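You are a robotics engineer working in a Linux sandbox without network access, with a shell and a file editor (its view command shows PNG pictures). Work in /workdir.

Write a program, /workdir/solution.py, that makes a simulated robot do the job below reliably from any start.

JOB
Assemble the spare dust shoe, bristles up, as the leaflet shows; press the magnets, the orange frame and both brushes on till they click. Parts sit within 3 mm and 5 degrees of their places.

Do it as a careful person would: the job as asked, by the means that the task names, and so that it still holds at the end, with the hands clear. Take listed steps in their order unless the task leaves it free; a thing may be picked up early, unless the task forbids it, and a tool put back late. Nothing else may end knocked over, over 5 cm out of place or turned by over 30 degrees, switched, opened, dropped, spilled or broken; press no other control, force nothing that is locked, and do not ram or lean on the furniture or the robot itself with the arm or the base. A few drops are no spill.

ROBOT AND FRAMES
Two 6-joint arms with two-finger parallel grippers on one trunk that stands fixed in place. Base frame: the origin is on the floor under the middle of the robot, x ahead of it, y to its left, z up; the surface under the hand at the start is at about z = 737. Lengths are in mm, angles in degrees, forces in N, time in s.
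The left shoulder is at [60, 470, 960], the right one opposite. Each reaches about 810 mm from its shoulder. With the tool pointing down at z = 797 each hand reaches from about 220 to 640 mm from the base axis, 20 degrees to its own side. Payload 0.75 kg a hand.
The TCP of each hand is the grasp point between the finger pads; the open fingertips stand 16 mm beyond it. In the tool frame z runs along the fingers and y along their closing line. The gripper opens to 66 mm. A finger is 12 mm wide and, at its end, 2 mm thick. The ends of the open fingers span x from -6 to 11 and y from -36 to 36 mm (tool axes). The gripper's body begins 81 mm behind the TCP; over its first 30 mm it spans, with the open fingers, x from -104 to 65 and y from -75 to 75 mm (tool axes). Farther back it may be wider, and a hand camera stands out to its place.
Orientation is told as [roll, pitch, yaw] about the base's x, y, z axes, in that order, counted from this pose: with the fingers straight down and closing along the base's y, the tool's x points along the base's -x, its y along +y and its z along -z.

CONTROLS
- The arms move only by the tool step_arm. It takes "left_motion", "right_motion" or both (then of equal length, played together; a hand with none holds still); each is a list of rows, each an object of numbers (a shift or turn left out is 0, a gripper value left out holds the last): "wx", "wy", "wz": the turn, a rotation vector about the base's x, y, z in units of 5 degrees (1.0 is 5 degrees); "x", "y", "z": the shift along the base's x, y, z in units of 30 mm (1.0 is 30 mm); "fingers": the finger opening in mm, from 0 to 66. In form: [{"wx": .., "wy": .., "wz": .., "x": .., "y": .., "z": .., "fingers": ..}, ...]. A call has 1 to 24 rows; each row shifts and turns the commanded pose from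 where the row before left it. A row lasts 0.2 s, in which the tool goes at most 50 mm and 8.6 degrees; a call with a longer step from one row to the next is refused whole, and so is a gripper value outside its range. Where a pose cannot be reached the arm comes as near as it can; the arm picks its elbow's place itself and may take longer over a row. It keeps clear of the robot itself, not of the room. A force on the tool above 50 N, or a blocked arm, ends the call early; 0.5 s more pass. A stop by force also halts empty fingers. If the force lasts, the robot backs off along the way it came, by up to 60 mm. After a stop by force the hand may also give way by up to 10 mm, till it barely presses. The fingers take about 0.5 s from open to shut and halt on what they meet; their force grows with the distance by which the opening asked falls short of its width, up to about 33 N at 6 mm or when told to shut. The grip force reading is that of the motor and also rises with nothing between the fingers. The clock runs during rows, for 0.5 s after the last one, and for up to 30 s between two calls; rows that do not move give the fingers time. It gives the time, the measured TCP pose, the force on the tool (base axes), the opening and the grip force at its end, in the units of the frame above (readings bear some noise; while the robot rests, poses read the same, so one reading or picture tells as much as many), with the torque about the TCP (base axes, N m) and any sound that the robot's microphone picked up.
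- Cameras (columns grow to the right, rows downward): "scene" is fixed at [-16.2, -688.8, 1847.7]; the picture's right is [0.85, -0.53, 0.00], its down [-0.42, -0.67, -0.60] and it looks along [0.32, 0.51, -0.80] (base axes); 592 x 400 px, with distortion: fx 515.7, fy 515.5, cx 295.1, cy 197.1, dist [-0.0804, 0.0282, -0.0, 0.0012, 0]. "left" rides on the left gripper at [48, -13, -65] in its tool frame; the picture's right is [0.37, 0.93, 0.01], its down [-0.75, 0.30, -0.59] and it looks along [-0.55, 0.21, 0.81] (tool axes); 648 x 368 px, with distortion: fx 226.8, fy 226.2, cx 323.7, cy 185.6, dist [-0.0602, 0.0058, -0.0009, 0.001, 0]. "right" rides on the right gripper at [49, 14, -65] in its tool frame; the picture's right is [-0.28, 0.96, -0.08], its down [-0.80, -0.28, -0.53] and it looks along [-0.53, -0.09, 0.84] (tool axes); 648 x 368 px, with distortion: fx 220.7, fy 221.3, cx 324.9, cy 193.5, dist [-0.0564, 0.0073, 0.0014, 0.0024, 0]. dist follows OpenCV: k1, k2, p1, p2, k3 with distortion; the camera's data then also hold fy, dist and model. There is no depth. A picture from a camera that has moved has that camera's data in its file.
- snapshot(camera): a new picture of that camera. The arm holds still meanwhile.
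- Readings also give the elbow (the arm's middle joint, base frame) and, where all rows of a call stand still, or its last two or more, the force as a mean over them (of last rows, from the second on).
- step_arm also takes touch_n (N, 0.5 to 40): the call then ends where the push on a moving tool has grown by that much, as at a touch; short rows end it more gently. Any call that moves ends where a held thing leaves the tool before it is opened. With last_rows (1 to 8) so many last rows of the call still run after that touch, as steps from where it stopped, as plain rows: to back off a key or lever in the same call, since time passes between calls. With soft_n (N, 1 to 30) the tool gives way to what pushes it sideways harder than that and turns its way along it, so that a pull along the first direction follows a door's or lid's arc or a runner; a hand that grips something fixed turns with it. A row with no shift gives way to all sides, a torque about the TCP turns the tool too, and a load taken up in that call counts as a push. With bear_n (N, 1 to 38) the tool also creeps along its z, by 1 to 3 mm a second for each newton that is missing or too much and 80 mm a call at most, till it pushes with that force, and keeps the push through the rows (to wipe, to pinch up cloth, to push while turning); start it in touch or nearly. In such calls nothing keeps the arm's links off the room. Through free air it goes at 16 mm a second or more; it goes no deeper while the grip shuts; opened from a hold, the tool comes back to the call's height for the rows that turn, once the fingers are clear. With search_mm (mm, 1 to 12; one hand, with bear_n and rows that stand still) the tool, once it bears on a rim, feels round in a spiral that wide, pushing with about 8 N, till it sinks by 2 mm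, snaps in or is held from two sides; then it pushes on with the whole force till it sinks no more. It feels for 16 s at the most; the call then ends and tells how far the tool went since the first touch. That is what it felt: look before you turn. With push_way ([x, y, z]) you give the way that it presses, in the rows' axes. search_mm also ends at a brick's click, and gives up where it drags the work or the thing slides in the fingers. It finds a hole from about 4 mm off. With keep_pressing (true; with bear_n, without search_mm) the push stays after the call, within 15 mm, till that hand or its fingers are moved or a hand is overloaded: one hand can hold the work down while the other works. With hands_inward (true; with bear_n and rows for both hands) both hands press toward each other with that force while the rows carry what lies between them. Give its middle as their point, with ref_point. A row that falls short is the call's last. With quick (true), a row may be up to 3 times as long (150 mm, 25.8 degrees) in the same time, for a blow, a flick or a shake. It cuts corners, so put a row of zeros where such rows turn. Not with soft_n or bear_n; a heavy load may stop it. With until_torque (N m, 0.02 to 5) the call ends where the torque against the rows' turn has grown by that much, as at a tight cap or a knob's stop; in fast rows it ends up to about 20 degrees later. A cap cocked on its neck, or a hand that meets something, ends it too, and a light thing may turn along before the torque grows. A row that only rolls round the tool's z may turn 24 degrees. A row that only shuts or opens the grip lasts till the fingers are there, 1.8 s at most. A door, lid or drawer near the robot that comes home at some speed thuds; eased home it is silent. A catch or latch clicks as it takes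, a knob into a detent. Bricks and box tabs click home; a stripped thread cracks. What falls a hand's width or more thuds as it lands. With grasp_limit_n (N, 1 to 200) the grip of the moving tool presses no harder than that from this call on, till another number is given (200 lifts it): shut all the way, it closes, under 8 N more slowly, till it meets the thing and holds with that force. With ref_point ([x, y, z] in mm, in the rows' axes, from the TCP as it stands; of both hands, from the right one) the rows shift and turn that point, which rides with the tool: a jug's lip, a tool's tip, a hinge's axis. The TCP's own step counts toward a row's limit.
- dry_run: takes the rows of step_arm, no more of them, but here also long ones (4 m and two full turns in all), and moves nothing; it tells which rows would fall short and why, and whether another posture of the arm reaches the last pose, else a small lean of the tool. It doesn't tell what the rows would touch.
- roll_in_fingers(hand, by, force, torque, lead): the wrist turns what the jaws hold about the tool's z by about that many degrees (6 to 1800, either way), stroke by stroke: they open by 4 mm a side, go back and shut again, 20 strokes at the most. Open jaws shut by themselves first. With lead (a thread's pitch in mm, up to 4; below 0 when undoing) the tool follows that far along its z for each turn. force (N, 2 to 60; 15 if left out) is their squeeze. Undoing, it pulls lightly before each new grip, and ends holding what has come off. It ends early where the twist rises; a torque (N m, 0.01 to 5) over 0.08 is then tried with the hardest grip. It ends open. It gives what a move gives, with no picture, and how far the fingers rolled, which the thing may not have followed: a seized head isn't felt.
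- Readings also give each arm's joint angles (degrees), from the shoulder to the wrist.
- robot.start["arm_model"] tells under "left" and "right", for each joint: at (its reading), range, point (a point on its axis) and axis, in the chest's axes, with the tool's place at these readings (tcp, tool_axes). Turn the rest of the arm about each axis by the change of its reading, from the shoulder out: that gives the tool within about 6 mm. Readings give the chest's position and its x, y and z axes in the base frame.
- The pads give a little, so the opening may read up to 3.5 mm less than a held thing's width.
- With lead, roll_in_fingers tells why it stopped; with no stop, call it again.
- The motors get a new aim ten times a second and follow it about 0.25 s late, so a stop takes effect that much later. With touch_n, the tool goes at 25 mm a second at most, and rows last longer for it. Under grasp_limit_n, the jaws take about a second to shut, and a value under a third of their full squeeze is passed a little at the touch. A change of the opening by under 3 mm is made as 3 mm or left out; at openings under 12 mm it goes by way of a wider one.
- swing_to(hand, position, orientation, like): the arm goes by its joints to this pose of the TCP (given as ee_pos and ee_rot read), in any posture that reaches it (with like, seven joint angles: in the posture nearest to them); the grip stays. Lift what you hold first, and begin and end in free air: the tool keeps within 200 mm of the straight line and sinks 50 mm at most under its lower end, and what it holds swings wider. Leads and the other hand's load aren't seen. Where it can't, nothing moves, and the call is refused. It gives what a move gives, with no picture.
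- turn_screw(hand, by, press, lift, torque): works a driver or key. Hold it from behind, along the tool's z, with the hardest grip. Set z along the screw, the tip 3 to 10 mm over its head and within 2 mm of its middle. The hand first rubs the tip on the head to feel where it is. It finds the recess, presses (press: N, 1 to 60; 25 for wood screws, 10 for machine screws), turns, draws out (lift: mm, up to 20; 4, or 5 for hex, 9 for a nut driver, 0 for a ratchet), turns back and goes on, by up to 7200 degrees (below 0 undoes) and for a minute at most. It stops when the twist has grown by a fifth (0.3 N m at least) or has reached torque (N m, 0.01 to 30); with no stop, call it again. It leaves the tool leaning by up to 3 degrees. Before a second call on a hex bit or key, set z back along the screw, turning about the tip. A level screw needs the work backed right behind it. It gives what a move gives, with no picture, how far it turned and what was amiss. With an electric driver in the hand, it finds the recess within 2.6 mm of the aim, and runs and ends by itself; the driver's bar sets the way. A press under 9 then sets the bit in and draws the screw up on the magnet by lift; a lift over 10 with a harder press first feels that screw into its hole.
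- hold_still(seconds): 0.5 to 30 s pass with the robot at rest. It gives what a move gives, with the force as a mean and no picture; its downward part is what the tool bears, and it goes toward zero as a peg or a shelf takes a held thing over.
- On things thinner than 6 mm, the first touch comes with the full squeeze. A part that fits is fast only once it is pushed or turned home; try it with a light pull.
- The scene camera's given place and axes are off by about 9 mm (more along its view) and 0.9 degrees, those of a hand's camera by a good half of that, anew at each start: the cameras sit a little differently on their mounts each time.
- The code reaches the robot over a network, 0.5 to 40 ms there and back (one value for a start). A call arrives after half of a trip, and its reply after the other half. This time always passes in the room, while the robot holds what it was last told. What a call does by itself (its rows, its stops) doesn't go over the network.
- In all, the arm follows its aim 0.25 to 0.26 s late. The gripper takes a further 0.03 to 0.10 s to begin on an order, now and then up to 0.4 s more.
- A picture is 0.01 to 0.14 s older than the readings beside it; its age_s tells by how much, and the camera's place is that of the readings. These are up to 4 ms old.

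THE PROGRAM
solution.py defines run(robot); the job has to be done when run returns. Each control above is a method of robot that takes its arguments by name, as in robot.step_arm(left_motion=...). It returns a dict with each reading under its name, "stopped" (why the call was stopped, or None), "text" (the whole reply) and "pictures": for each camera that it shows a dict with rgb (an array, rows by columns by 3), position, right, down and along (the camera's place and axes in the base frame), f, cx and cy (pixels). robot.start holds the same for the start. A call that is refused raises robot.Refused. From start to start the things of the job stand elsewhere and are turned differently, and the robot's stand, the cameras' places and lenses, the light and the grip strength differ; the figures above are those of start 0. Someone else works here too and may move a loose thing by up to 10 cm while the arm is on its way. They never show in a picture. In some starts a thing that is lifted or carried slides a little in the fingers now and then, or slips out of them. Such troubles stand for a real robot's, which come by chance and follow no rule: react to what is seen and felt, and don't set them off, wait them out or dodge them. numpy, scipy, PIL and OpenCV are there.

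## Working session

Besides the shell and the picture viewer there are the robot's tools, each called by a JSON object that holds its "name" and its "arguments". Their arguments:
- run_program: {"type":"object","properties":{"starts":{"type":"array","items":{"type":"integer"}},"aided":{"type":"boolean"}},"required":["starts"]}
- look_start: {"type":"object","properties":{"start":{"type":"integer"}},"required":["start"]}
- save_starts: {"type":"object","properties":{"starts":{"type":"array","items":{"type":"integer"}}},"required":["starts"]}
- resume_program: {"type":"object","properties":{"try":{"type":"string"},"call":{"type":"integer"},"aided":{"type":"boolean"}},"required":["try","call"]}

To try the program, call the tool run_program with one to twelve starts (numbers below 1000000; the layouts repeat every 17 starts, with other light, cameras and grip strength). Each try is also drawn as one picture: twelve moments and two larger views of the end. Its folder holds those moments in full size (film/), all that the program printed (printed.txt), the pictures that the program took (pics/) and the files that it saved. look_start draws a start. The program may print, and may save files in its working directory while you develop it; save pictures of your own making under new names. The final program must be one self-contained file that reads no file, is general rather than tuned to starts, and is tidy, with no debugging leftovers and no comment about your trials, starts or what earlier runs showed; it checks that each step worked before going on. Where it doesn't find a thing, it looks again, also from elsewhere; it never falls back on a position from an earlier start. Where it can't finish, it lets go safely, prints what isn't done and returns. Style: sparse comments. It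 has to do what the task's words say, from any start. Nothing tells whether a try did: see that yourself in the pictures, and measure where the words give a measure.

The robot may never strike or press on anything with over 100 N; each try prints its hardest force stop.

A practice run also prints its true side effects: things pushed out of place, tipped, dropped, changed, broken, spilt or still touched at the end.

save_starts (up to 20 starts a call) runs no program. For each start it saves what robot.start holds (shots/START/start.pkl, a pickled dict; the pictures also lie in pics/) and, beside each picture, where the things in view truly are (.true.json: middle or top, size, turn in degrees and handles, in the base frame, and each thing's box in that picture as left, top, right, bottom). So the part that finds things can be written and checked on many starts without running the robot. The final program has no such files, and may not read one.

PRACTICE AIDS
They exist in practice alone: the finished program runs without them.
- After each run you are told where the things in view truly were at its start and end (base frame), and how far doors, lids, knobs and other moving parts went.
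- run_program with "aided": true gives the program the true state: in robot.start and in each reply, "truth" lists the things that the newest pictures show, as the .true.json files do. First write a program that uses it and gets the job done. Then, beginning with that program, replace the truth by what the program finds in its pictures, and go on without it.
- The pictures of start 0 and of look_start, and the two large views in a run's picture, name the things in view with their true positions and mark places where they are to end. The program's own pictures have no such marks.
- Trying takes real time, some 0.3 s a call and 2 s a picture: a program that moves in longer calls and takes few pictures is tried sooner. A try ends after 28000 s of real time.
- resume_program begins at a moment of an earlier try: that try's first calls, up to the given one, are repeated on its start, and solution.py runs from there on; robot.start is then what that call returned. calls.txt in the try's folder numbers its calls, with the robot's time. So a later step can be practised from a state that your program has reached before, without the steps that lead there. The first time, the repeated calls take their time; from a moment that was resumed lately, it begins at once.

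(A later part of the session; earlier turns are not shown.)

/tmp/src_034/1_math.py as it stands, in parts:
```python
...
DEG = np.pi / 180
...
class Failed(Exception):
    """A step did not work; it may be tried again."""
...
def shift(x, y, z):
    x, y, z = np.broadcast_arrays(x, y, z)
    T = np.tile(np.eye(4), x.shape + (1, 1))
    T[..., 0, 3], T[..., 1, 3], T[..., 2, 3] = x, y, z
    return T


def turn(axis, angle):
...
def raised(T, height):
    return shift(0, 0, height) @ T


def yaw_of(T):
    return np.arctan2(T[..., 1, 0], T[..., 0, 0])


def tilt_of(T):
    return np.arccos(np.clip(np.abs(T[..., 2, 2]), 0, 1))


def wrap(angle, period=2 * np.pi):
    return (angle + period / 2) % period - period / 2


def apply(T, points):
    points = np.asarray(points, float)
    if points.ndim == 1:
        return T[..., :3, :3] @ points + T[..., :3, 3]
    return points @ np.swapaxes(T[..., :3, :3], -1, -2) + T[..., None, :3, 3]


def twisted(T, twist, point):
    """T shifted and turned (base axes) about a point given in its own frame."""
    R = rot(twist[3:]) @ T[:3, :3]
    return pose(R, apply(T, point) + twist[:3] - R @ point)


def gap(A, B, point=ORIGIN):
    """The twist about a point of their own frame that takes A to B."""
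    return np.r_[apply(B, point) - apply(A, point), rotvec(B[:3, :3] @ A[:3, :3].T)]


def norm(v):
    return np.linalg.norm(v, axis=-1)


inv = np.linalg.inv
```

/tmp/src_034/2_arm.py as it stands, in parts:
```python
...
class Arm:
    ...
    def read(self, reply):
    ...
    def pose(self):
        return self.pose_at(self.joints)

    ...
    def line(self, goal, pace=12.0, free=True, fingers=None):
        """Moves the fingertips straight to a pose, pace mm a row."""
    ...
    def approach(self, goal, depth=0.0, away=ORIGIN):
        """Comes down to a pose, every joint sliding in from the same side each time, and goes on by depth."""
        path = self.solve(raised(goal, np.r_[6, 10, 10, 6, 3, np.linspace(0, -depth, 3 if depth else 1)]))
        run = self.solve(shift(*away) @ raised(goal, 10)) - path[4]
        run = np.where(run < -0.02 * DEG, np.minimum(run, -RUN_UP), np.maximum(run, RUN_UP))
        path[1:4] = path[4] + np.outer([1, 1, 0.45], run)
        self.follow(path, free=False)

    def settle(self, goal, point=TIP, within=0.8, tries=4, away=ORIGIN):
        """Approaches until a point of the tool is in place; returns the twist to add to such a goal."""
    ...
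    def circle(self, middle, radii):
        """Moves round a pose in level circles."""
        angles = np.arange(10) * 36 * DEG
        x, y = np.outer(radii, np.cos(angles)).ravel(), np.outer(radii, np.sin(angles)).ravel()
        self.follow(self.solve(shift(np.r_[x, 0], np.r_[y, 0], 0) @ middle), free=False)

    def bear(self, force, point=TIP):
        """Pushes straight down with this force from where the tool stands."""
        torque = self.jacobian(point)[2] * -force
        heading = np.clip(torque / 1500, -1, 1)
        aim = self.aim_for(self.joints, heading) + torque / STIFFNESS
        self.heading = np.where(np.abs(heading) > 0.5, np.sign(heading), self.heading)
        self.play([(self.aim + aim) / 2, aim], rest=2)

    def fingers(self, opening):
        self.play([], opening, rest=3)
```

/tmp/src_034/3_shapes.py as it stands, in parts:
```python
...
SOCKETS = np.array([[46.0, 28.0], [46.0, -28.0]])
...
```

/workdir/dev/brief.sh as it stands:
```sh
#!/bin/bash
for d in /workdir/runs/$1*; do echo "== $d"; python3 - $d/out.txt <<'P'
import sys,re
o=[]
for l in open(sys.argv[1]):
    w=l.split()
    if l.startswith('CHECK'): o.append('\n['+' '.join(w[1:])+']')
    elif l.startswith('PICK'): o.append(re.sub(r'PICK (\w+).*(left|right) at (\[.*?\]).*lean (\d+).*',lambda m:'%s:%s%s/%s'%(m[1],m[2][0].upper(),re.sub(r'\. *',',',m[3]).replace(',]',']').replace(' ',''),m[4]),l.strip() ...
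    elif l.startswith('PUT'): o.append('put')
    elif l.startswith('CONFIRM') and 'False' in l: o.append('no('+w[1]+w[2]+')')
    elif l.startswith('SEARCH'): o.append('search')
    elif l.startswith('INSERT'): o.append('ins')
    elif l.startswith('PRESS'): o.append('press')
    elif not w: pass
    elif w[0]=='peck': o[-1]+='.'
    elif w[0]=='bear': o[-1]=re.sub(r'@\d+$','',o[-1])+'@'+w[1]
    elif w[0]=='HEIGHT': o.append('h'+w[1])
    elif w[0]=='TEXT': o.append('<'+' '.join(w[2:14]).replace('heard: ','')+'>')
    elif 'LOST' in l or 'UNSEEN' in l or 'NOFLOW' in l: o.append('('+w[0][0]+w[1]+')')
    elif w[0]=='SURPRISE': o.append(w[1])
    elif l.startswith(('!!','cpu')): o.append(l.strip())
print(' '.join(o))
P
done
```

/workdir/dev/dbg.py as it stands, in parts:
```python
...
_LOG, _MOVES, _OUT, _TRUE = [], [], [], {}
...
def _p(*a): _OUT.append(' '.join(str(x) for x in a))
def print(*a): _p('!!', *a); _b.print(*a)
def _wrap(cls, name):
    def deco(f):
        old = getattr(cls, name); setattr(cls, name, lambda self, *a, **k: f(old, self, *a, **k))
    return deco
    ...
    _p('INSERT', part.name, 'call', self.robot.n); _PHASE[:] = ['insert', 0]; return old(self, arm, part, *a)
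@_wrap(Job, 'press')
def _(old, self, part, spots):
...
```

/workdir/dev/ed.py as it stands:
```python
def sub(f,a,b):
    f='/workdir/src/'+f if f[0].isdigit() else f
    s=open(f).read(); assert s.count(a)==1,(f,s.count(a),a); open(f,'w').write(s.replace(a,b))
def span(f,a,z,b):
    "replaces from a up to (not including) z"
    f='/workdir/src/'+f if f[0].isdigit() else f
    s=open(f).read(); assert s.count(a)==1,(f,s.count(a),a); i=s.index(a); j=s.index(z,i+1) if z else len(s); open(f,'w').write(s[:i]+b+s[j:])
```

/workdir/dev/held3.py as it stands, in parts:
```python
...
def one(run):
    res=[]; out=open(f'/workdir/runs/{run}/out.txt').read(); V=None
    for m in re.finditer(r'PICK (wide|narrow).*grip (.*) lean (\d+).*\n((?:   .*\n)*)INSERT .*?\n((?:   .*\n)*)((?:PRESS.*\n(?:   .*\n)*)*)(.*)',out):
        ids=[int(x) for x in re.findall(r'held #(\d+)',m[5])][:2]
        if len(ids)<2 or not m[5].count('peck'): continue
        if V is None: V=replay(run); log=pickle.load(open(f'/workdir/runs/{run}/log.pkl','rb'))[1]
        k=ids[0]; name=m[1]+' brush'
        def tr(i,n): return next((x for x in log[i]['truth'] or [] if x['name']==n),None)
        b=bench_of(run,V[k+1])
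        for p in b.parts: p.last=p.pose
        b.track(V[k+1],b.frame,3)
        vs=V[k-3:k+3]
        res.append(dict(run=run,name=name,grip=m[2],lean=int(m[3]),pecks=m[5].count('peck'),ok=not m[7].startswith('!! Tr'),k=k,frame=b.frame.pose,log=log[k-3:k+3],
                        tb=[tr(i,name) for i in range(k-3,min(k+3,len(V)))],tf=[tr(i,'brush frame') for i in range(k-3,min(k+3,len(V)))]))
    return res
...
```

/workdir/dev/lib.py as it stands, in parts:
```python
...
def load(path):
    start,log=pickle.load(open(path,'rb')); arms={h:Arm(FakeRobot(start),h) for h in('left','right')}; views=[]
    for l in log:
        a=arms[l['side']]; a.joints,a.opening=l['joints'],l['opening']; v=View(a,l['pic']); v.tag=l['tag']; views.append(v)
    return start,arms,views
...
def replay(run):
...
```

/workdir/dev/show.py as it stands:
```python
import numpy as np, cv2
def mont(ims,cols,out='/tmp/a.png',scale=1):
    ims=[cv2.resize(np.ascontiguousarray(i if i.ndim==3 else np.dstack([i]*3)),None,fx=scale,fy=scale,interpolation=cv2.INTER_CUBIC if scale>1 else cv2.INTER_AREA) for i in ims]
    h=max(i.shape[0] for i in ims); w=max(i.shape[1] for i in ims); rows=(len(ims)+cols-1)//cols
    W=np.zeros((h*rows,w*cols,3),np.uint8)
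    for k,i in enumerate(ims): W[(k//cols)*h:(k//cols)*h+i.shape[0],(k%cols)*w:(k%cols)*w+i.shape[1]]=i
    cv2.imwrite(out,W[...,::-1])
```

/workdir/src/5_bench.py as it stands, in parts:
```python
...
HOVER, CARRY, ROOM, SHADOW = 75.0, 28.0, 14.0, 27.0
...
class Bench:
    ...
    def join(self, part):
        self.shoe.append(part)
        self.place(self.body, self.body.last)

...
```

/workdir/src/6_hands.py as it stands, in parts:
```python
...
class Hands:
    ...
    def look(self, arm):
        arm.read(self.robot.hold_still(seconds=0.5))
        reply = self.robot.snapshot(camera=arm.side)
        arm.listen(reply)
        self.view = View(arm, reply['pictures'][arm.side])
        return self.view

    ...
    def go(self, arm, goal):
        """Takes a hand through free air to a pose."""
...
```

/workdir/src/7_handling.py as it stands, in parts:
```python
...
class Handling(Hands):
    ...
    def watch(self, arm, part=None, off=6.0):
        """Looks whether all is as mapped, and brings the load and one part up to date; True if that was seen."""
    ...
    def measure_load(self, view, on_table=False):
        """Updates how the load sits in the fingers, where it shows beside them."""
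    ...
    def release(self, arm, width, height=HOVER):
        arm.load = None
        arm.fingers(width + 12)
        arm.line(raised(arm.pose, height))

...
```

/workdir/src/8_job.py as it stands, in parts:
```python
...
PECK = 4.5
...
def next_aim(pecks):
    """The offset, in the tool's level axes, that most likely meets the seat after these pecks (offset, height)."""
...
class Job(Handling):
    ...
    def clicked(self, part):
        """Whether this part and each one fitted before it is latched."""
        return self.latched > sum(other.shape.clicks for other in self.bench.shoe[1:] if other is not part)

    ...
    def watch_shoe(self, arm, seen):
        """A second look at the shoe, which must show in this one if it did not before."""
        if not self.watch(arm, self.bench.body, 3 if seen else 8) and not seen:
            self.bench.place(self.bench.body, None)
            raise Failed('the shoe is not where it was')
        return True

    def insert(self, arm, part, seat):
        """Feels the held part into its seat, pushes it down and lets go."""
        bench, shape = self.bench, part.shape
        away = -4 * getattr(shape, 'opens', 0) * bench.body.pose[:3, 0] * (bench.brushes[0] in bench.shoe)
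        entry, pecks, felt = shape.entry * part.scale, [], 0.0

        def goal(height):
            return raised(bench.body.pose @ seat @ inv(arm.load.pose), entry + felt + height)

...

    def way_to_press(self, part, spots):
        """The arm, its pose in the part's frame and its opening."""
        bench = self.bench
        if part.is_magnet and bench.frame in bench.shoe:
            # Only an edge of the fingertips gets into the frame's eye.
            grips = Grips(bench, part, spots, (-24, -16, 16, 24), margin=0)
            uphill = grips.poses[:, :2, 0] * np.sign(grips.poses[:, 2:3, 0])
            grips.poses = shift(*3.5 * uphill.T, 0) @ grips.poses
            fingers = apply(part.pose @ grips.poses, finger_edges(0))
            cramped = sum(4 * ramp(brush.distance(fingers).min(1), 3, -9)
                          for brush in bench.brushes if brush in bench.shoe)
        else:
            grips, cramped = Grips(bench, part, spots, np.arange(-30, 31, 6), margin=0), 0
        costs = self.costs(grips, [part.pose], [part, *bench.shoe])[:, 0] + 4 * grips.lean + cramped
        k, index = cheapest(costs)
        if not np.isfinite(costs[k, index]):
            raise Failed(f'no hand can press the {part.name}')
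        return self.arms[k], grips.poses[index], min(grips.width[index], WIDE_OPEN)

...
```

View /tmp/a.png

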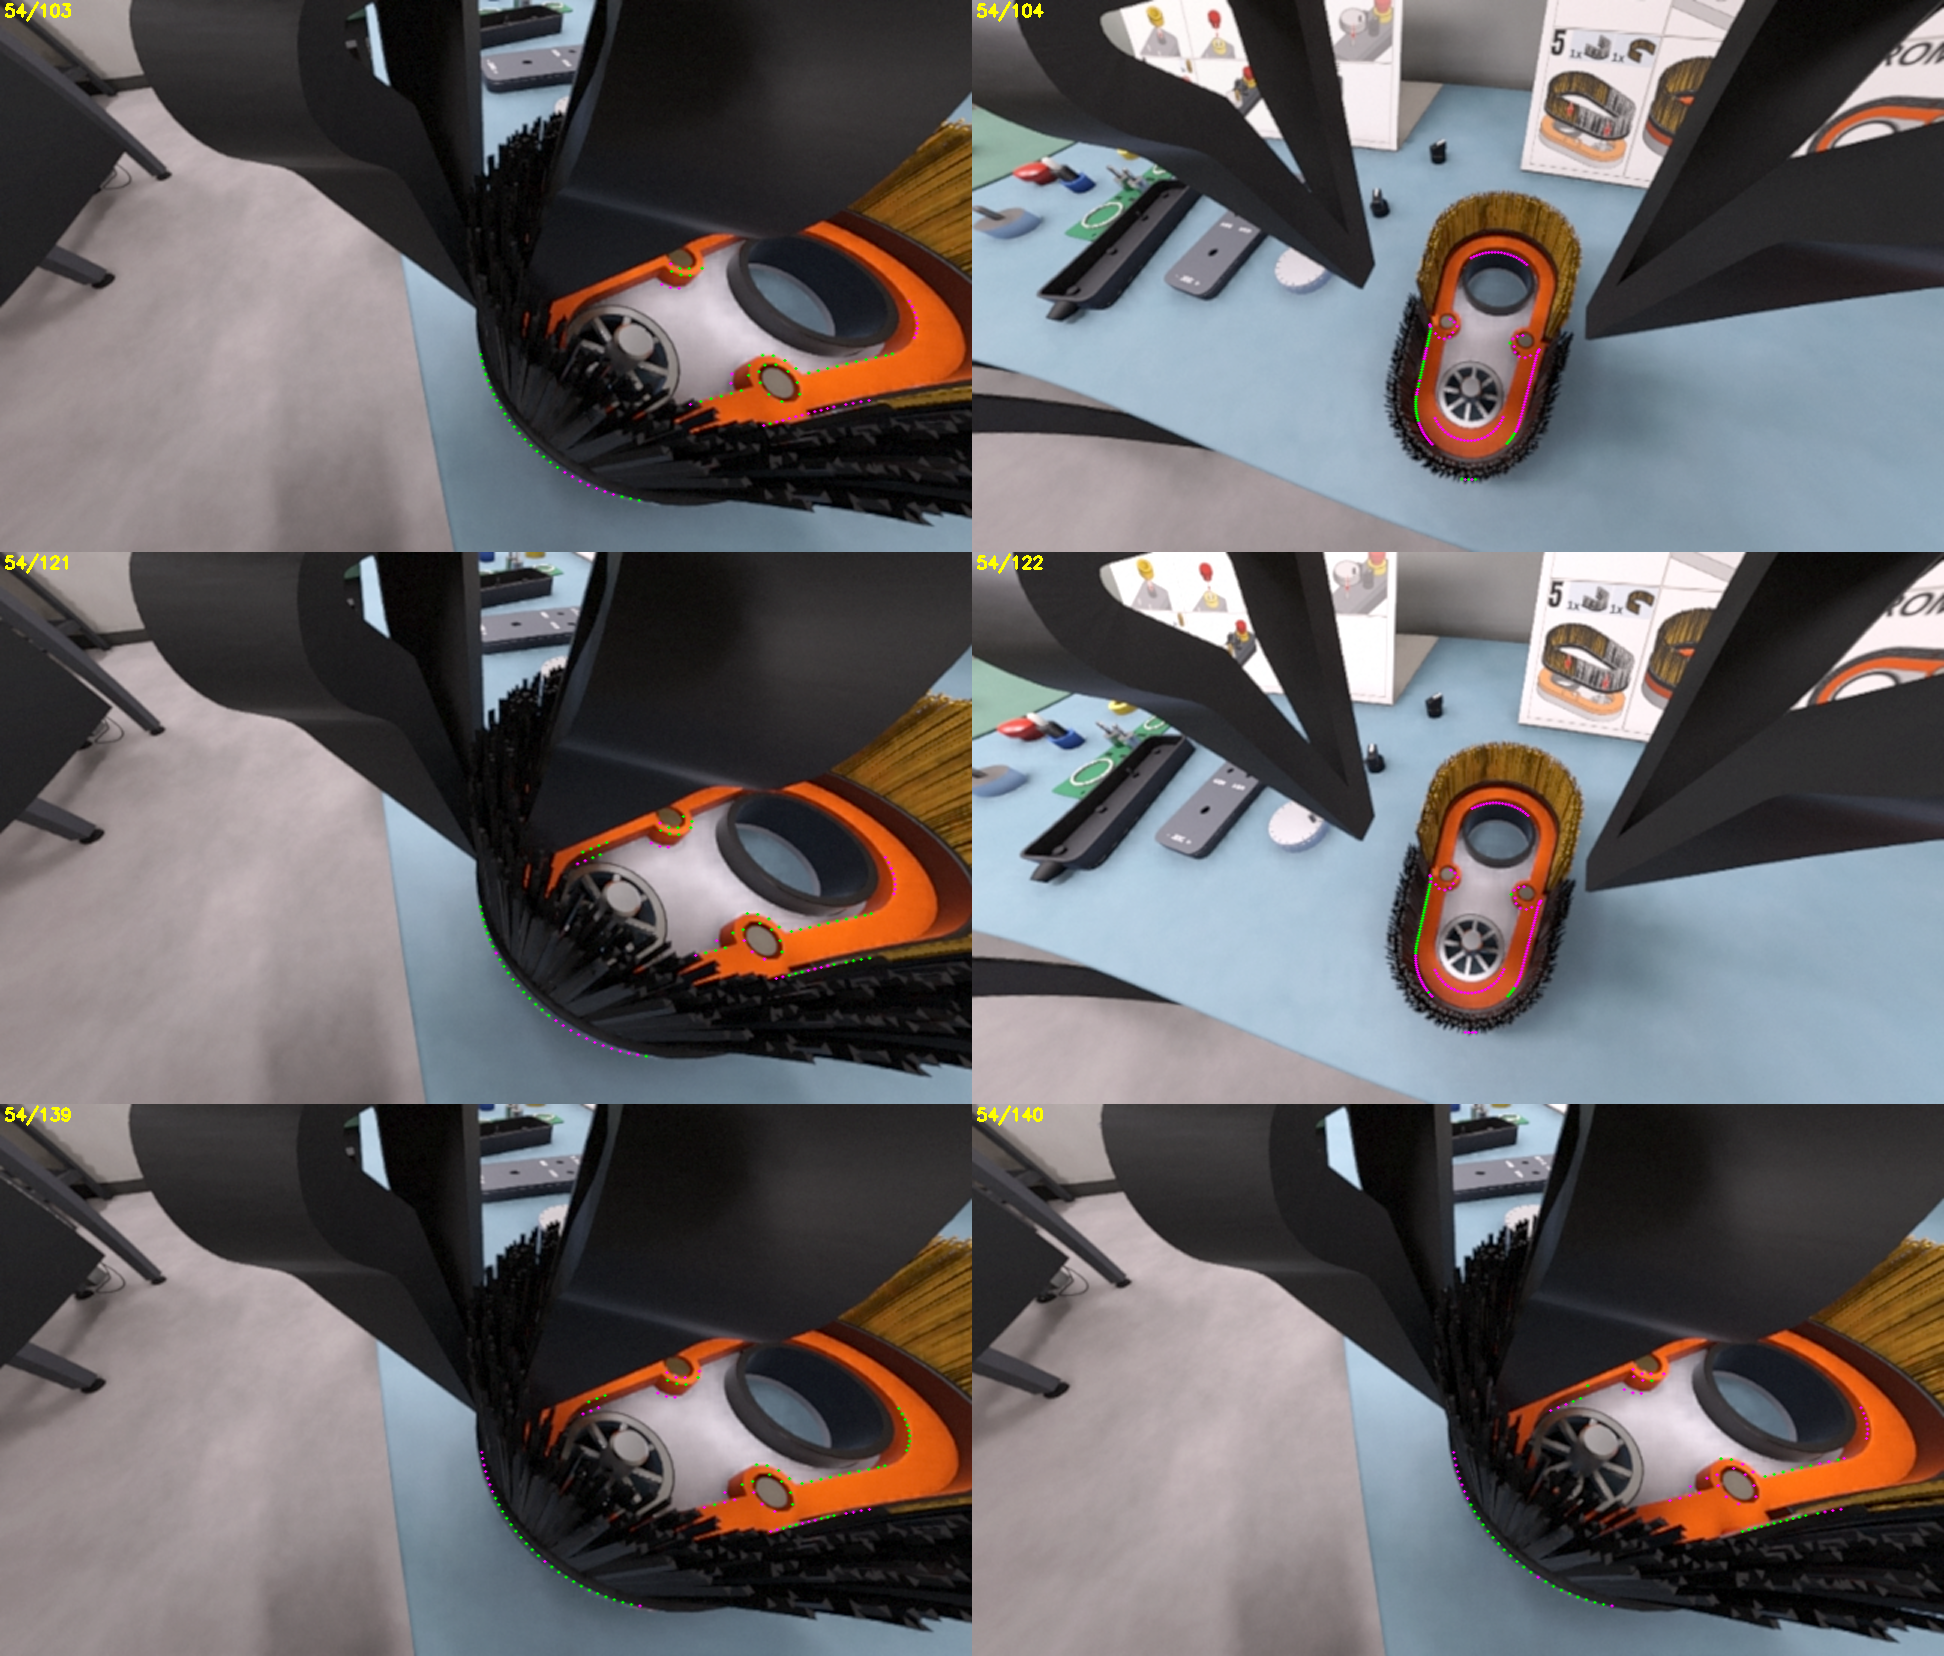

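```bash
cd /workdir/dev && cat held2.py; echo ------; cat pecks.py; echo ------; cat lib.py
```

```text
from lib import *
import re,os
for pre in sys.argv[1:]:
  for d in sorted(glob.glob(f'/workdir/runs/{pre}*')):
    if not os.path.exists(d+'/log.pkl'): continue
    run=os.path.basename(d); out=open(d+'/out.txt').read(); V=None
    for m in re.finditer(r'INSERT (wide|narrow).*?\n((?:   .*\n)*)((?:PRESS.*\n(?:   .*\n)*)*)(.*)',out):
        ids=[int(x) for x in re.findall(r'held #(\d+)',m[2])][:2]
        if len(ids)<2: continue
        V=V or replay(run); res=[]
        for i in ids:
            v=V[i]; L=V[ids[1]].arm.load; load=L.at(v.tool@L.pose); axes,point=np.kron(np.eye(2),v.tool[:3,:3]),apply(inv(L.pose),TIP)
            def fitted(s,radii): return Match([v],load,axes@np.diag(np.square(s))@axes.T,point=point,radii=radii)
            t=fitted([.2,.2,.2,.3*DEG,.3*DEG,.3*DEG],(2.5,1.5))
            w=fitted([.7,.5,.7,1*DEG,1.5*DEG,2*DEG],(14,10,7,4,2.5,1.5))
            h=load.shape.holes*load.scale; dd=(apply(w.pose,h)-apply(load.pose,h)).mean(0)@v.tool[:3,:3]
            res.append('%.2f %.2f n%d %s'%(t.share,w.share,w.count,dd.round(1)))
        print(run[1:4]+run[9:],m[1][0],'pecks',m[2].count('peck'),'OK ' if not m[4].startswith('!! Tr') else 'BAD',' | '.join(res))
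------
import re,glob,sys,collections
S=collections.defaultdict(list)
for a in sys.argv[1:]:
  for f in sorted(glob.glob(f'/workdir/runs/{a}*/out.txt')):
    L=open(f).read().split('\n')
    for i,l in enumerate(L):
        m=re.match(r'INSERT (.*) call',l)
        if not m: continue
        pick=[x for x in L[:i] if x.startswith('PICK')][-1]; j=i+1
        while L[j].startswith('  '): j+=1
        n=sum('peck' in x for x in L[i:j])
        while not L[j].startswith(('CHECK','!!')): j+=1
        S[re.sub('first |second ','',m[1]),int(re.search(r'lean (\d+)',pick)[1])].append((n,'!'*('again' in L[j])))
for k in sorted(S): print(k,' '.join('%d%s×%d'%(*a,c) for a,c in sorted(collections.Counter(S[k]).items())))
------
import glob,sys,pickle,json
for _f in sorted(glob.glob('/workdir/src/[0-9]_*.py')): exec(compile(open(_f).read(),_f,'exec'))
from show import mont
np.set_printoptions(precision=2,suppress=True,linewidth=200)
class FakeRobot:
    def __init__(s,start): s.start=start
def overlay(view,parts,others=(),sc=2,crop=None,gamma=.75):
    im=cv2.resize((255*(view.rgb/255)**gamma).astype(np.uint8),None,fx=sc,fy=sc,interpolation=cv2.INTER_CUBIC)
    for p in parts:
        e=view.edges_of(p,[o for o in others if o.name!=p.name])
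        if not len(e[0]): continue
        px,n=view.across(p.pose,e); off=view.seek(px,n,p.shape.tone,1.5)
        for u,o in zip((px+.5)*sc-.5,off): cv2.circle(im,tuple(np.round(u*16).astype(int)),15,(0,255,0) if abs(o)<.8 else (255,0,255),-1,cv2.LINE_AA,4)
    if crop:
        u=((view.project(parts[0].place)+.5)*sc).clip(0,[648*sc,368*sc]).astype(int); im=np.pad(im,((crop,crop),(crop,crop),(0,0)))[u[1]:u[1]+2*crop,u[0]:u[0]+2*crop]
    return im
def load(path):
    start,log=pickle.load(open(path,'rb')); arms={h:Arm(FakeRobot(start),h) for h in('left','right')}; views=[]
    for l in log:
        a=arms[l['side']]; a.joints,a.opening=l['joints'],l['opening']; v=View(a,l['pic']); v.tag=l['tag']; views.append(v)
    return start,arms,views
S12=[0,2,3,5,6,7,10,12,13,14,15,16]
TRUTH=pickle.load(open('/workdir/dev/all_truth.pkl','rb'))
def shape_of(name,cls): return Brush(45,1) if name=='wide brush' else Brush(47,-1) if name=='narrow brush' else globals()[cls]()
def replay(run):
    path=f'/workdir/runs/{run}/log.pkl'; start,log=pickle.load(open(path,'rb')); views=[]
    start=pickle.load(open('/workdir/shots/0/start.pkl','rb'))
    for i,l in enumerate(log):
        a=Arm(FakeRobot(start),l['side']); c=[m for m in log[i:] if m['side']==l['side'] and np.any(m['cal'][0])]; c=c[0] if c else l
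        a.offsets,a.mount,a.table_tone,a.shoulder=c['cal']; a.joints,a.opening=l['joints'],l['opening']
        if l['load']: a.load=Part(l['load'][0],shape_of(*l['load'][:2]),l['scale'],l['load'][2])
        v=View(a,l['pic']); v.index=i; v.level,v.scale=c['level'],c['scale']
        v.parts={n:Part(n,shape_of(n,cl),c['scale'],T) for n,cl,T in (l['parts'] or c['parts']) if T is not None}
        if a.load: v.parts[a.load.name]=a.load.at(v.tool@a.load.pose)
        views.append(v)
    return views
def bench_of(run,v):
    l=_logs.setdefault(run,None) or pickle.load(open(f'/workdir/runs/{run}/log.pkl','rb'))[1]; _logs.clear(); _logs[run]=l; l=l[v.index]
    b=Bench(v.level,v.scale); b.bare,b.fixed=l['maps']
    for p,(n,cl,T) in zip(b.parts,l['parts']): p.shape,p.pose=shape_of(n,cl),T
    b.shoe=[p for p in b.parts if p.name in l['shoe']]
    return b
_logs={}
def job_of(run,cp):
    import base64,zlib,io
    robot=FakeRobot(pickle.load(open(f'/workdir/runs/{run}/log.pkl','rb'))[0])
    class U(pickle.Unpickler):
        def persistent_load(s,k): return robot if k=='ROBOT' else None if k=='VIEW' else globals()[k[1:]]
    return U(io.BytesIO(zlib.decompress(base64.b64decode(open(glob.glob(f'/workdir/runs/{run}/cp_{cp}_*')[0]).read())))).load()[1]
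def mapim(b,sc=2,pts=()):
    m=np.dstack([np.clip(b.skyline()-b.level,0,255)**.6*9,b.bare*90,0*b.bare]).astype(np.uint8)
    for p in pts: i,j=np.rint((p[:2]-GRID[0,0])/CELL).astype(int); m[i,j]=255
    return cv2.resize(np.ascontiguousarray(m[::-1,::-1]),None,fx=sc,fy=sc,interpolation=0)
```

```bash
cd /workdir/dev && cat > bias.py <<'E'
from lib import *
import re,os
first=True
for pre in sys.argv[2:]:
  for d in sorted(glob.glob(f'/workdir/runs/{pre}*')):
    if not os.path.exists(d+'/log.pkl'): continue
    run=os.path.basename(d); out=open(d+'/out.txt').read(); V=None
    for m in re.finditer(r'INSERT (%s).*?\n((?:   .*\n)*)((?:PRESS.*\n(?:   .*\n)*)*)(.*)'%sys.argv[1],out):
        ids=[int(x) for x in re.findall(r'held #(\d+)',m[2])][1:]
        if V is None: V=replay(run); log=pickle.load(open(d+'/log.pkl','rb'))[1]
        for i in ids[:3]:
            v=V[i]; tr={t['name']:t for t in (log[i]['truth'] or [])}
            if first: print(list(tr.values())[:2]); first=False
            n=m[1]+' brush'
            if n not in tr or 'brush frame' not in tr: print(run,i,'no truth'); continue
            b,f=tr[n],tr['brush frame']; print(run,i,b,f); break
        break
    break
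E
python3 bias.py narrow 035_start61
```

```text
[{'name': 'dust shoe body', 'centre': [358.0, 105.0, 743.0], 'size': [170.0, 96.0, 15.0], 'yaw': -107.0, 'tilt': 0, 'foot_top_z': [736.0, 750.0]}, {'name': 'spindle collar', 'centre': [369.0, 140.0, 749.0], 'size': [53.0, 53.0, 20.0], 'yaw': 130.0, 'tilt': 0, 'foot_top_z': [739.0, 760.0]}]
035_start61 85 {'name': 'narrow brush', 'centre': [343.0, 54.0, 803.0], 'size': [78.0, 88.0, 42.0], 'yaw': -106.0, 'tilt': 2, 'foot_top_z': [781.0, 826.0]} {'name': 'brush frame', 'centre': [358.0, 105.0, 758.0], 'size': [170.0, 96.0, 16.0], 'yaw': -107.0, 'tilt': 0, 'foot_top_z': [751.0, 766.0]}
```

```bash
cd /workdir/dev && cat > bias.py <<'E'
from lib import *
import re,os
for pre in sys.argv[2:]:
  for d in sorted(glob.glob(f'/workdir/runs/{pre}*')):
    if not os.path.exists(d+'/log.pkl'): continue
    run=os.path.basename(d); out=open(d+'/out.txt').read(); V=None
    for m in re.finditer(r'INSERT (%s).*?\n((?:   .*\n)*)((?:PRESS.*\n(?:   .*\n)*)*)(.*)'%sys.argv[1],out):
        ids=[int(x) for x in re.findall(r'held #(\d+)',m[2])][1:]
        if V is None: V=replay(run); log=pickle.load(open(d+'/log.pkl','rb'))[1]
        grip=re.findall(r'grip (\[.*?\])',out[:m.start()])[-1]
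        for i in ids[:3]:
            v=V[i]; tr={t['name']:t for t in (log[i]['truth'] or [])}
            n=m[1]+' brush'
            if n not in tr or 'brush frame' not in tr: print(run,i,'no truth'); continue
            b,f=tr[n],tr['brush frame']
            R=turn('z',f['yaw']*DEG)[:3,:3]; t=(np.array(b['centre'])-f['centre'])@R
            B,F=v.parts[n].pose,v.parts['frame'].pose; s=v.scale; cx=89 if m[1]=='narrow' else -3.5
            e=apply(inv(F)@B,np.array([cx,0,22.5])*s)-np.array([39.5,0,8.5])*s
            print(run[1:4]+run[9:],i,'pecks',m[2].count('peck'),'BAD' if m[4].startswith('!! Tr') else 'ok ','true-est',(t-e).round(1),'yaw %.1f'%(wrap((b['yaw']-f['yaw'])*DEG-yaw_of(inv(F)@B))/DEG),'tilt',b['tilt'],'%.1f'%(tilt_of(B)/DEG),'scale %.3f %.3f'%(s,f['size'][0]/183),grip)
E
python3 bias.py narrow 033 035
```

```text
33_16 116 pecks 1 ok  true-est [ 0.5 -0.2  1.1] yaw 0.0 tilt 1 0.4 scale 0.924 0.929 [99. 30.  1.]
33_51 101 pecks 2 ok  true-est [1.8 0.2 0.7] yaw 1.7 tilt 0 0.4 scale 0.985 0.989 [119. -19.   1.]
33_52 102 pecks 1 BAD true-est [-0.7  0.1  0. ] yaw -0.9 tilt 1 0.4 scale 0.971 0.973 [122.   0.   1.]
33_52 120 pecks 1 ok  true-est [-0.6 -1.2 -0.7] yaw 0.1 tilt 2 0.5 scale 0.971 0.973 [121.  10.   1.]
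33_53 91 pecks 1 ok  true-est [-0.5 -1.1  0.3] yaw -1.0 tilt 1 0.1 scale 0.993 0.995 [120. -19.   1.]
33_54 111 pecks 1 BAD true-est [-0.3  2.1  2. ] yaw 0.8 tilt 1 0.3 scale 0.973 0.978 [104.  32.   1.]
33_54 129 pecks 1 ok  true-est [-0.8  1.9  1.2] yaw 0.5 tilt 0 0.2 scale 0.973 0.978 [104.  32.   1.]
33_55 82 pecks 1 ok  true-est [-0.1 -0.1  0.8] yaw -0.2 tilt 1 0.1 scale 0.995 0.995 [106. -33.   1.]
33_56 97 pecks 1 ok  true-est [-0.6 -0.7  1.1] yaw -0.3 tilt 1 0.3 scale 0.926 0.929 [115.  -9.   1.]
35_52 114 pecks 1 ok  true-est [-0.3 -0.4  0.1] yaw -0.6 tilt 1 0.2 scale 0.971 0.973 [122.   0.   1.]
35_54 103 pecks 1 BAD true-est [ 2.3 -0.3  2. ] yaw -1.2 tilt 1 0.4 scale 0.974 0.978 [118. -19.   1.]
35_54 121 pecks 1 BAD true-est [ 1.  -0.1  1.4] yaw 0.9 tilt 1 0.1 scale 0.974 0.978 [118. -19.   1.]
35_54 139 pecks 2 ok  true-est [ 2.3 -0.2  0.7] yaw 0.6 tilt 1 0.3 scale 0.974 0.978 [118. -19.   1.]
35_54 140 pecks 2 ok  true-est [4.6 0.7 2.1] yaw 2.1 tilt 3 0.2 scale 0.974 0.978 [118. -19.   1.]
35_56 87 pecks 1 ok  true-est [0.7 0.5 1.2] yaw -0.0 tilt 2 0.1 scale 0.926 0.929 [115.  -9.   1.]
35_57 127 pecks 3 ok  true-est [ 0.8 -0.5  2.4] yaw 0.2 tilt 0 0.3 scale 0.952 0.956 [115. -18.   1.]
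35_57 128 pecks 3 ok  true-est [1.9 0.3 3. ] yaw -0.0 tilt 2 0.6 scale 0.952 0.956 [115. -18.   1.]
35_57 129 pecks 3 ok  true-est [ 0.5 -0.4  2.6] yaw 0.8 tilt 1 0.3 scale 0.952 0.956 [115. -18.   1.]
35_58 86 pecks 2 ok  true-est [-0.7 -1.1 -0.9] yaw -0.8 tilt 0 0.1 scale 0.986 0.989 [106. -32.   1.]
35_58 87 pecks 2 ok  true-est [ 0.6  0.3 -0.7] yaw -0.2 tilt 1 0.1 scale 0.986 0.989 [106. -32.   1.]
35_59 98 pecks 1 ok  true-est [-1.1 -0.6 -1.1] yaw -0.1 tilt 1 0.1 scale 0.983 0.984 [105. -32.   1.]
35_60 99 pecks 1 ok  true-est [-0.7  0.4 -1.2] yaw 0.1 tilt 1 0.2 scale 0.962 0.962 [116. -18.   1.]
35_61 85 pecks 14 BAD true-est [0.9 1.3 0.4] yaw 0.9 tilt 2 0.2 scale 0.925 0.929 [117.   0.   1.]
35_61 86 pecks 14 BAD true-est [1.7 0.7 1.6] yaw -0.1 tilt 2 0.2 scale 0.925 0.929 [117.   0.   1.]
35_61 87 pecks 14 BAD true-est [ 1.5 -0.4  2.1] yaw 0.1 tilt 2 0.2 scale 0.925 0.929 [117.   0.   1.]
35_61 112 pecks 6 ok  true-est [0.8 0.4 1.2] yaw 2.2 tilt 1 0.4 scale 0.925 0.929 [115.  -9.   1.]
35_61 113 pecks 6 ok  true-est [2.2 1.8 1.4] yaw 2.0 tilt 2 0.4 scale 0.925 0.929 [115.  -9.   1.]
35_61 114 pecks 6 ok  true-est [0.7 1.9 0. ] yaw 1.2 tilt 2 0.4 scale 0.925 0.929 [115.  -9.   1.]
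```

```bash
cd /workdir/dev && grep -h -A1 "PRESS narrow" ../runs/03[235]*/out.txt | grep track; python3 - <<'E'
from lib import *
for run,ids in(('035_start54',(103,104,121,122,139,140)),('033_start54',(111,112)),('033_start52',(102,103))):
    log=pickle.load(open(f'/workdir/runs/{run}/log.pkl','rb'))[1]
    for i in ids:
        tr={t['name']:t for t in log[i]['truth']}
        print(run,i,*[(tr[n]['centre'],tr[n]['yaw'],tr[n]['tilt'],tr[n]['foot_top_z']) for n in('brush frame','narrow brush','wide brush') if n in tr])
E
```

```text
   track #81 frame  [-1.24  0.78  0.43] share 0.85 n 17 
   track #99 frame  [-0.42  0.17 -0.14] share 0.84 n 70 
   track #93 frame  LOST share 0.75 n 12 
   track #84 frame  [-0.84  0.56 -0.83] share 0.83 n 15 
   track #106 frame  LOST share 0.71 n 10 
   track #136 frame  LOST share 0.71 n 10 
   track #117 frame  [-0.81  0.27  0.24] share 0.79 n 54 
   track #102 frame  [ 1.13 -0.77  0.2 ] share 0.92 n 59 
   track #103 frame  [-0.78  0.55 -0.35] share 0.76 n 13 
   track #121 frame  [-0.46  0.39  0.12] share 0.76 n 13 
   track #92 frame  [0.15 0.39 0.01] share 1.00 n 18 
   track #112 frame  [ 3.41 -0.46 -0.66] share 0.93 n 14 
   track #83 frame  [-0.14  0.39 -0.01] share 0.87 n 13 
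   track #115 frame  [-1.07  0.36 -0.24] share 0.83 n 62 
   track #104 frame  [ 6.26 -0.9  -1.24] share 0.80 n 81 
   track #122 frame  [ 5.39 -1.08 -1.  ] share 0.83 n 77 
   track #88 frame  [-1.92 -2.77 -1.26] share 0.85 n 87 
   track #88 frame  [ 0.64 -0.8   0.56] share 1.00 n 18 
   track #99 frame  [ 1.05 -0.03  0.48] share 0.88 n 14 
035_start54 103 ([460.0, 378.0, 764.0], 178.0, 0, [756.0, 773.0]) ([401.0, 381.0, 811.0], 177.0, 1, [788.0, 833.0]) ([501.0, 376.0, 788.0], 178.0, 0, [766.0, 810.0])
035_start54 104 ([465.0, 377.0, 764.0], 177.0, 0, [756.0, 773.0]) ([409.0, 379.0, 791.0], 176.0, 6, [765.0, 817.0]) ([507.0, 375.0, 788.0], 177.0, 0, [766.0, 810.0])
035_start54 121 ([465.0, 377.0, 764.0], 177.0, 0, [756.0, 773.0]) ([410.0, 379.0, 813.0], 178.0, 1, [790.0, 836.0]) ([507.0, 375.0, 788.0], 177.0, 0, [766.0, 810.0])
035_start54 122 ([470.0, 376.0, 764.0], 177.0, 0, [756.0, 773.0]) ([416.0, 378.0, 791.0], 177.0, 6, [765.0, 818.0]) ([512.0, 374.0, 788.0], 177.0, 0, [766.0, 810.0])
035_start54 139 ([470.0, 376.0, 764.0], 177.0, 0, [756.0, 773.0]) ([413.0, 379.0, 810.0], 178.0, 1, [787.0, 834.0]) ([512.0, 374.0, 788.0], 177.0, 0, [766.0, 810.0])
035_start54 140 ([472.0, 376.0, 764.0], 176.0, 0, [756.0, 773.0]) ([413.0, 377.0, 812.0], 178.0, 3, [788.0, 836.0]) ([514.0, 373.0, 788.0], 176.0, 0, [766.0, 810.0])
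033_start54 111 ([431.0, 356.0, 764.0], 89.0, 0, [756.0, 773.0]) ([429.0, 411.0, 811.0], 90.0, 1, [789.0, 834.0]) ([431.0, 314.0, 788.0], 89.0, 0, [766.0, 810.0])
033_start54 112 ([433.0, 355.0, 764.0], 89.0, 0, [756.0, 773.0]) ([431.0, 405.0, 792.0], 90.0, 6, [766.0, 818.0]) ([433.0, 313.0, 788.0], 89.0, 0, [766.0, 810.0])
033_start52 102 ([366.0, 372.0, 758.0], -68.0, 0, [749.0, 766.0]) ([387.0, 322.0, 804.0], -69.0, 1, [781.0, 826.0]) ([351.0, 411.0, 781.0], -68.0, 0, [759.0, 803.0])
033_start52 103 ([365.0, 375.0, 758.0], -69.0, 0, [749.0, 766.0]) ([385.0, 325.0, 785.0], -68.0, 6, [759.0, 811.0]) ([350.0, 414.0, 781.0], -69.0, 0, [759.0, 803.0])
```

```bash
cd /workdir/dev && cat > /tmp/p.py <<'E'
import re,glob,sys
for a in sys.argv[1:]:
  for f in sorted(glob.glob(f'/workdir/runs/{a}*/out.txt')):
    out=open(f).read()
    for m in re.finditer(r'INSERT (wide|narrow).*?\n((?:   .*\n)*)((?:PRESS.*\n(?:   .*\n)*)*)(.*)',out):
        s=[]; z0=0
        for l in m[2].split('\n'):
            v=re.search(r'\[(.*?)\]',l); v=v and [float(x) for x in v[1].split()]
            if 'settle' in l: z0=v[2]
            if 'peck' in l: s.append('%.1f'%(v[2]+1))
            if 'held' in l and s and v: s[-1]+='(%.0f,%.0f)'%(v[3],v[4])
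            if 'snap' in l: s.append('S')
            if 'bear' in l: s.append('b%.1f'%(v[2]+1))
        print(f.split('/')[3][1:].replace('_start','/'),m[1][0],'BAD' if m[4].startswith('!! Tr') else '',*s[:9],end=' | ')
E
python3 /tmp/p.py 028 032 033 035
```

```text
28/34 w  -4.0 b-9.9 | 28/34 n BAD | 28/34 n  -2.7 b-8.3 | 28/35 w  -3.6 b-8.2 | 28/35 n  -4.6 b-8.1 | 28/37 w  -5.5 b-9.7 | 28/37 n  -2.3 b-10.7 | 28/41 w  -3.4 b-7.9 | 28/41 n  -4.0 b-8.5 | 28/42 w  -4.0 b-8.8 | 28/42 n  -4.3 b-9.1 | 28/43 w  -3.9 b-9.4 | 28/43 n  -0.2 -4.0 S b-9.2 | 28/45 w  -3.8 b-8.9 | 28/45 n  -1.5 b-8.9 | 28/47 w BAD -4.0 b-0.4 | 28/47 w BAD -0.8 -1.2 -1.4 -5.2 b-1.8 | 32/39 w  -1.4 -4.1 b-8.8 | 32/39 n  -0.7 -1.5 b-10.1 | 32/4 w  -1.2 -2.2 -3.9 b-9.7 | 32/4 n  -4.1 b-10.0 | 32/44 w  -4.1 b-8.3 | 32/44 n  -4.7 b-9.0 | 32/47 w  -4.6 b-9.8 | 32/47 n  -3.5 b-8.7 S | 32/48 w  -4.0 b-9.8 | 32/48 n  -0.6 -1.8 -3.7 b-8.2 | 32/49 w BAD -2.1 b-8.5 | 32/49 w  -3.6 b-8.0 | 32/49 n  -4.2 b-8.0 | 32/50 w  -2.8 b-7.8 | 32/50 n  -4.9 b-9.4 | 33/16 w BAD -2.5 b-8.0 | 33/16 w  -3.2 b-10.3 | 33/16 n  -3.7 b-9.1 | 33/51 w  -4.8 b-8.4 | 33/51 n  -1.4 -2.5 b-9.8 | 33/52 w  -1.7 -3.2 b-8.4 | 33/52 n BAD -2.9 b-9.3 | 33/52 n  -4.5 b-9.2 | 33/53 w  -1.9 b-7.2 | 33/53 n  -4.3 b-8.7 | 33/54 w BAD -2.9 b-8.9 | 33/54 w  -4.0 b-8.6 | 33/54 n BAD -3.8 b-8.7 | 33/54 n  -4.5 S b-10.2 | 33/55 w  -3.8 b-9.0 | 33/55 n  -4.9 b-10.5 | 33/56 w  -4.6 b-9.0 | 33/56 n  -5.1 S b-10.4 | 35/52 w  -0.8(2,-0) -1.9 b-8.7 | 35/52 n  -4.2 b-9.8 | 35/54 w  -0.7(1,1) -1.2(1,1) -0.3(-0,0) -0.8(0,0) -0.6(-0,0) -0.8(-0,-0) -0.2(-0,0) -0.4(-0,0) -1.8 | 35/54 n BAD -2.5 b-8.6 | 35/54 n BAD -3.2 b-8.1 | 35/54 n  -2.0(1,-2) -1.6 S b-9.7 | 35/56 w  -1.2 b-10.3 | 35/56 n  -4.1 b-9.9 | 35/57 w  -0.6(-0,-2) -3.2 b-8.5 | 35/57 n  -1.6(1,-1) -1.6(0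,-0) -3.7 S b-11.1 | 35/58 w  -4.2 b-9.1 | 35/58 n  -0.7(-0,1) -5.2 b-8.5 | 35/59 w  -3.7 b-8.9 | 35/59 n  -4.0 b-9.2 | 35/60 w  -4.9 b-9.8 | 35/60 n  -3.7 S b-8.4 | 35/61 w  -4.5 b-9.3 | 35/61 n BAD -1.5(-2,-2) -2.0(-2,-2) -0.2(-1,0) -1.2(-0,-0) -0.6(-0,-0) 0.1(0,0) -0.5(-0,-0) -0.5(-0,-0) -0.1(0,6) | 35/61 n  -1.9(-1,0) -1.2(0,0) -2.5(0,0) -0.9(0,0) -0.9(-1,-1) -2.8 S b-10.1 | 
```

```bash
cd /workdir/dev && cat > /tmp/e.py <<'E'
from ed import *
span('8_job.py', "    def insert(self", "    def way_to_press", '''    def peck(self, arm, part, target, point, away):
        """Lowers the load a little past a pose; True if a point of it sinks in."""
        def depth():
            return gap(arm.pose, target, point)[2]

        arm.approach(twisted(target, arm.settle(raised(target, 4), point, away=away), point), PECK, away)
        if part in self.bench.brushes and depth() < 3.5 and not self.clicked(part):
            arm.circle(raised(target, -PECK), (1.5, 2.8))
        if 1.2 < depth() < 3:
            arm.line(raised(arm.pose, -3), pace=2, free=False)
        return depth() > 3 or self.clicked(part)

    def rides_on_pegs(self, arm, part):
        """Whether a brush, instead of going down, has tipped in the fingers."""
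        if part not in self.bench.brushes or self.clicked(part):
            return False
        self.measure_load(self.look(arm))
        return tilt_of(arm.pose @ arm.load.pose) > 3.3 * DEG and not self.clicked(part)

    def insert(self, arm, part, seat):
        """Feels the held part into its seat, pushes it down and lets go."""
        bench, shape = self.bench, part.shape
        away = -4 * getattr(shape, 'opens', 0) * bench.body.pose[:3, 0] * (bench.brushes[0] in bench.shoe)
        entry, pecks, felt = shape.entry * part.scale, [], 0.0

        def goal(height):
            return raised(bench.body.pose @ seat @ inv(arm.load.pose), entry + felt + height)

        self.go(arm, shift(*2 * away) @ goal(CARRY + 6))
        seen, missed, first = self.watch(arm, bench.body), None, arm.load.pose
        for _ in range(14):
            arm.line(shift(*1.5 * away) @ goal(16))
            seen = self.watch_shoe(arm, seen)
            if shape.symmetry == 1 and (arm.load_view is None or norm(gap(first, arm.load.pose)[3:]) > 13 * DEG):
                raise Failed(f'the {part.name} has shifted in the fingers')
            point = apply(arm.load.pose, [SOCKETS[0, 0] * part.scale * (shape.symmetry == 1), 0, 0])
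            axes = turn('z', yaw_of(goal(0)))[:2, :2]
            if missed is not None:
                # A miss may drag the shoe along, so it counts from where the shoe is now.
                reached = gap(goal(0), missed, point)
                pecks.append((reached[:2] @ axes, reached[2] + felt))
                felt = max(felt, reached[2] + felt - 0.3)
            if self.peck(arm, part, shift(*axes @ next_aim(pecks), 0) @ goal(0), point, away):
                arm.line(raised(arm.pose, gap(arm.pose, goal(-entry - 1), point)[2]), pace=3, free=False)
                arm.bear(8)
                arm.bear(0)
                if not self.rides_on_pegs(arm, part):
                    bench.join(part)
                    return self.release(arm, arm.load_width)
            missed = arm.pose
        arm.line(shift(*away) @ goal(CARRY))
        raise Failed(f'the {part.name} does not go in')

''')
sub('/workdir/dev/dbg.py', "@_wrap(Job, 'press')", """@_wrap(Job, 'rides_on_pegs')
def _(old, self, arm, part):
    n = len(_LOG); r = old(self, arm, part)
    if len(_LOG) > n: _p('   RIDE %s %.1f/%s' % (r, tilt_of(arm.pose @ arm.load.pose) / DEG, ''.join(str(t['tilt']) for t in _LOG[-1]['truth'] or [] if t['name'] == part.name)))
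    return r
@_wrap(Arm, 'circle')
def _(old, self, *a):
    old(self, *a); _p('   circle', gap(raised(self._goal, -3), self.pose, self._pt) / _U)
@_wrap(Job, 'press')""")
sub('/workdir/dev/brief.sh', "    elif w[0]=='bear'", "    elif w[0]=='circle': o[-1]+='o'\n    elif w[0]=='RIDE': o.append('RIDE'*(w[1]=='True')+'t'+w[2])\n    elif w[0]=='bear'")
E
PYTHONPATH=. python3 /tmp/e.py && cd .. && dev/build.sh dev/dbg.py
```

```text
(no output)
```

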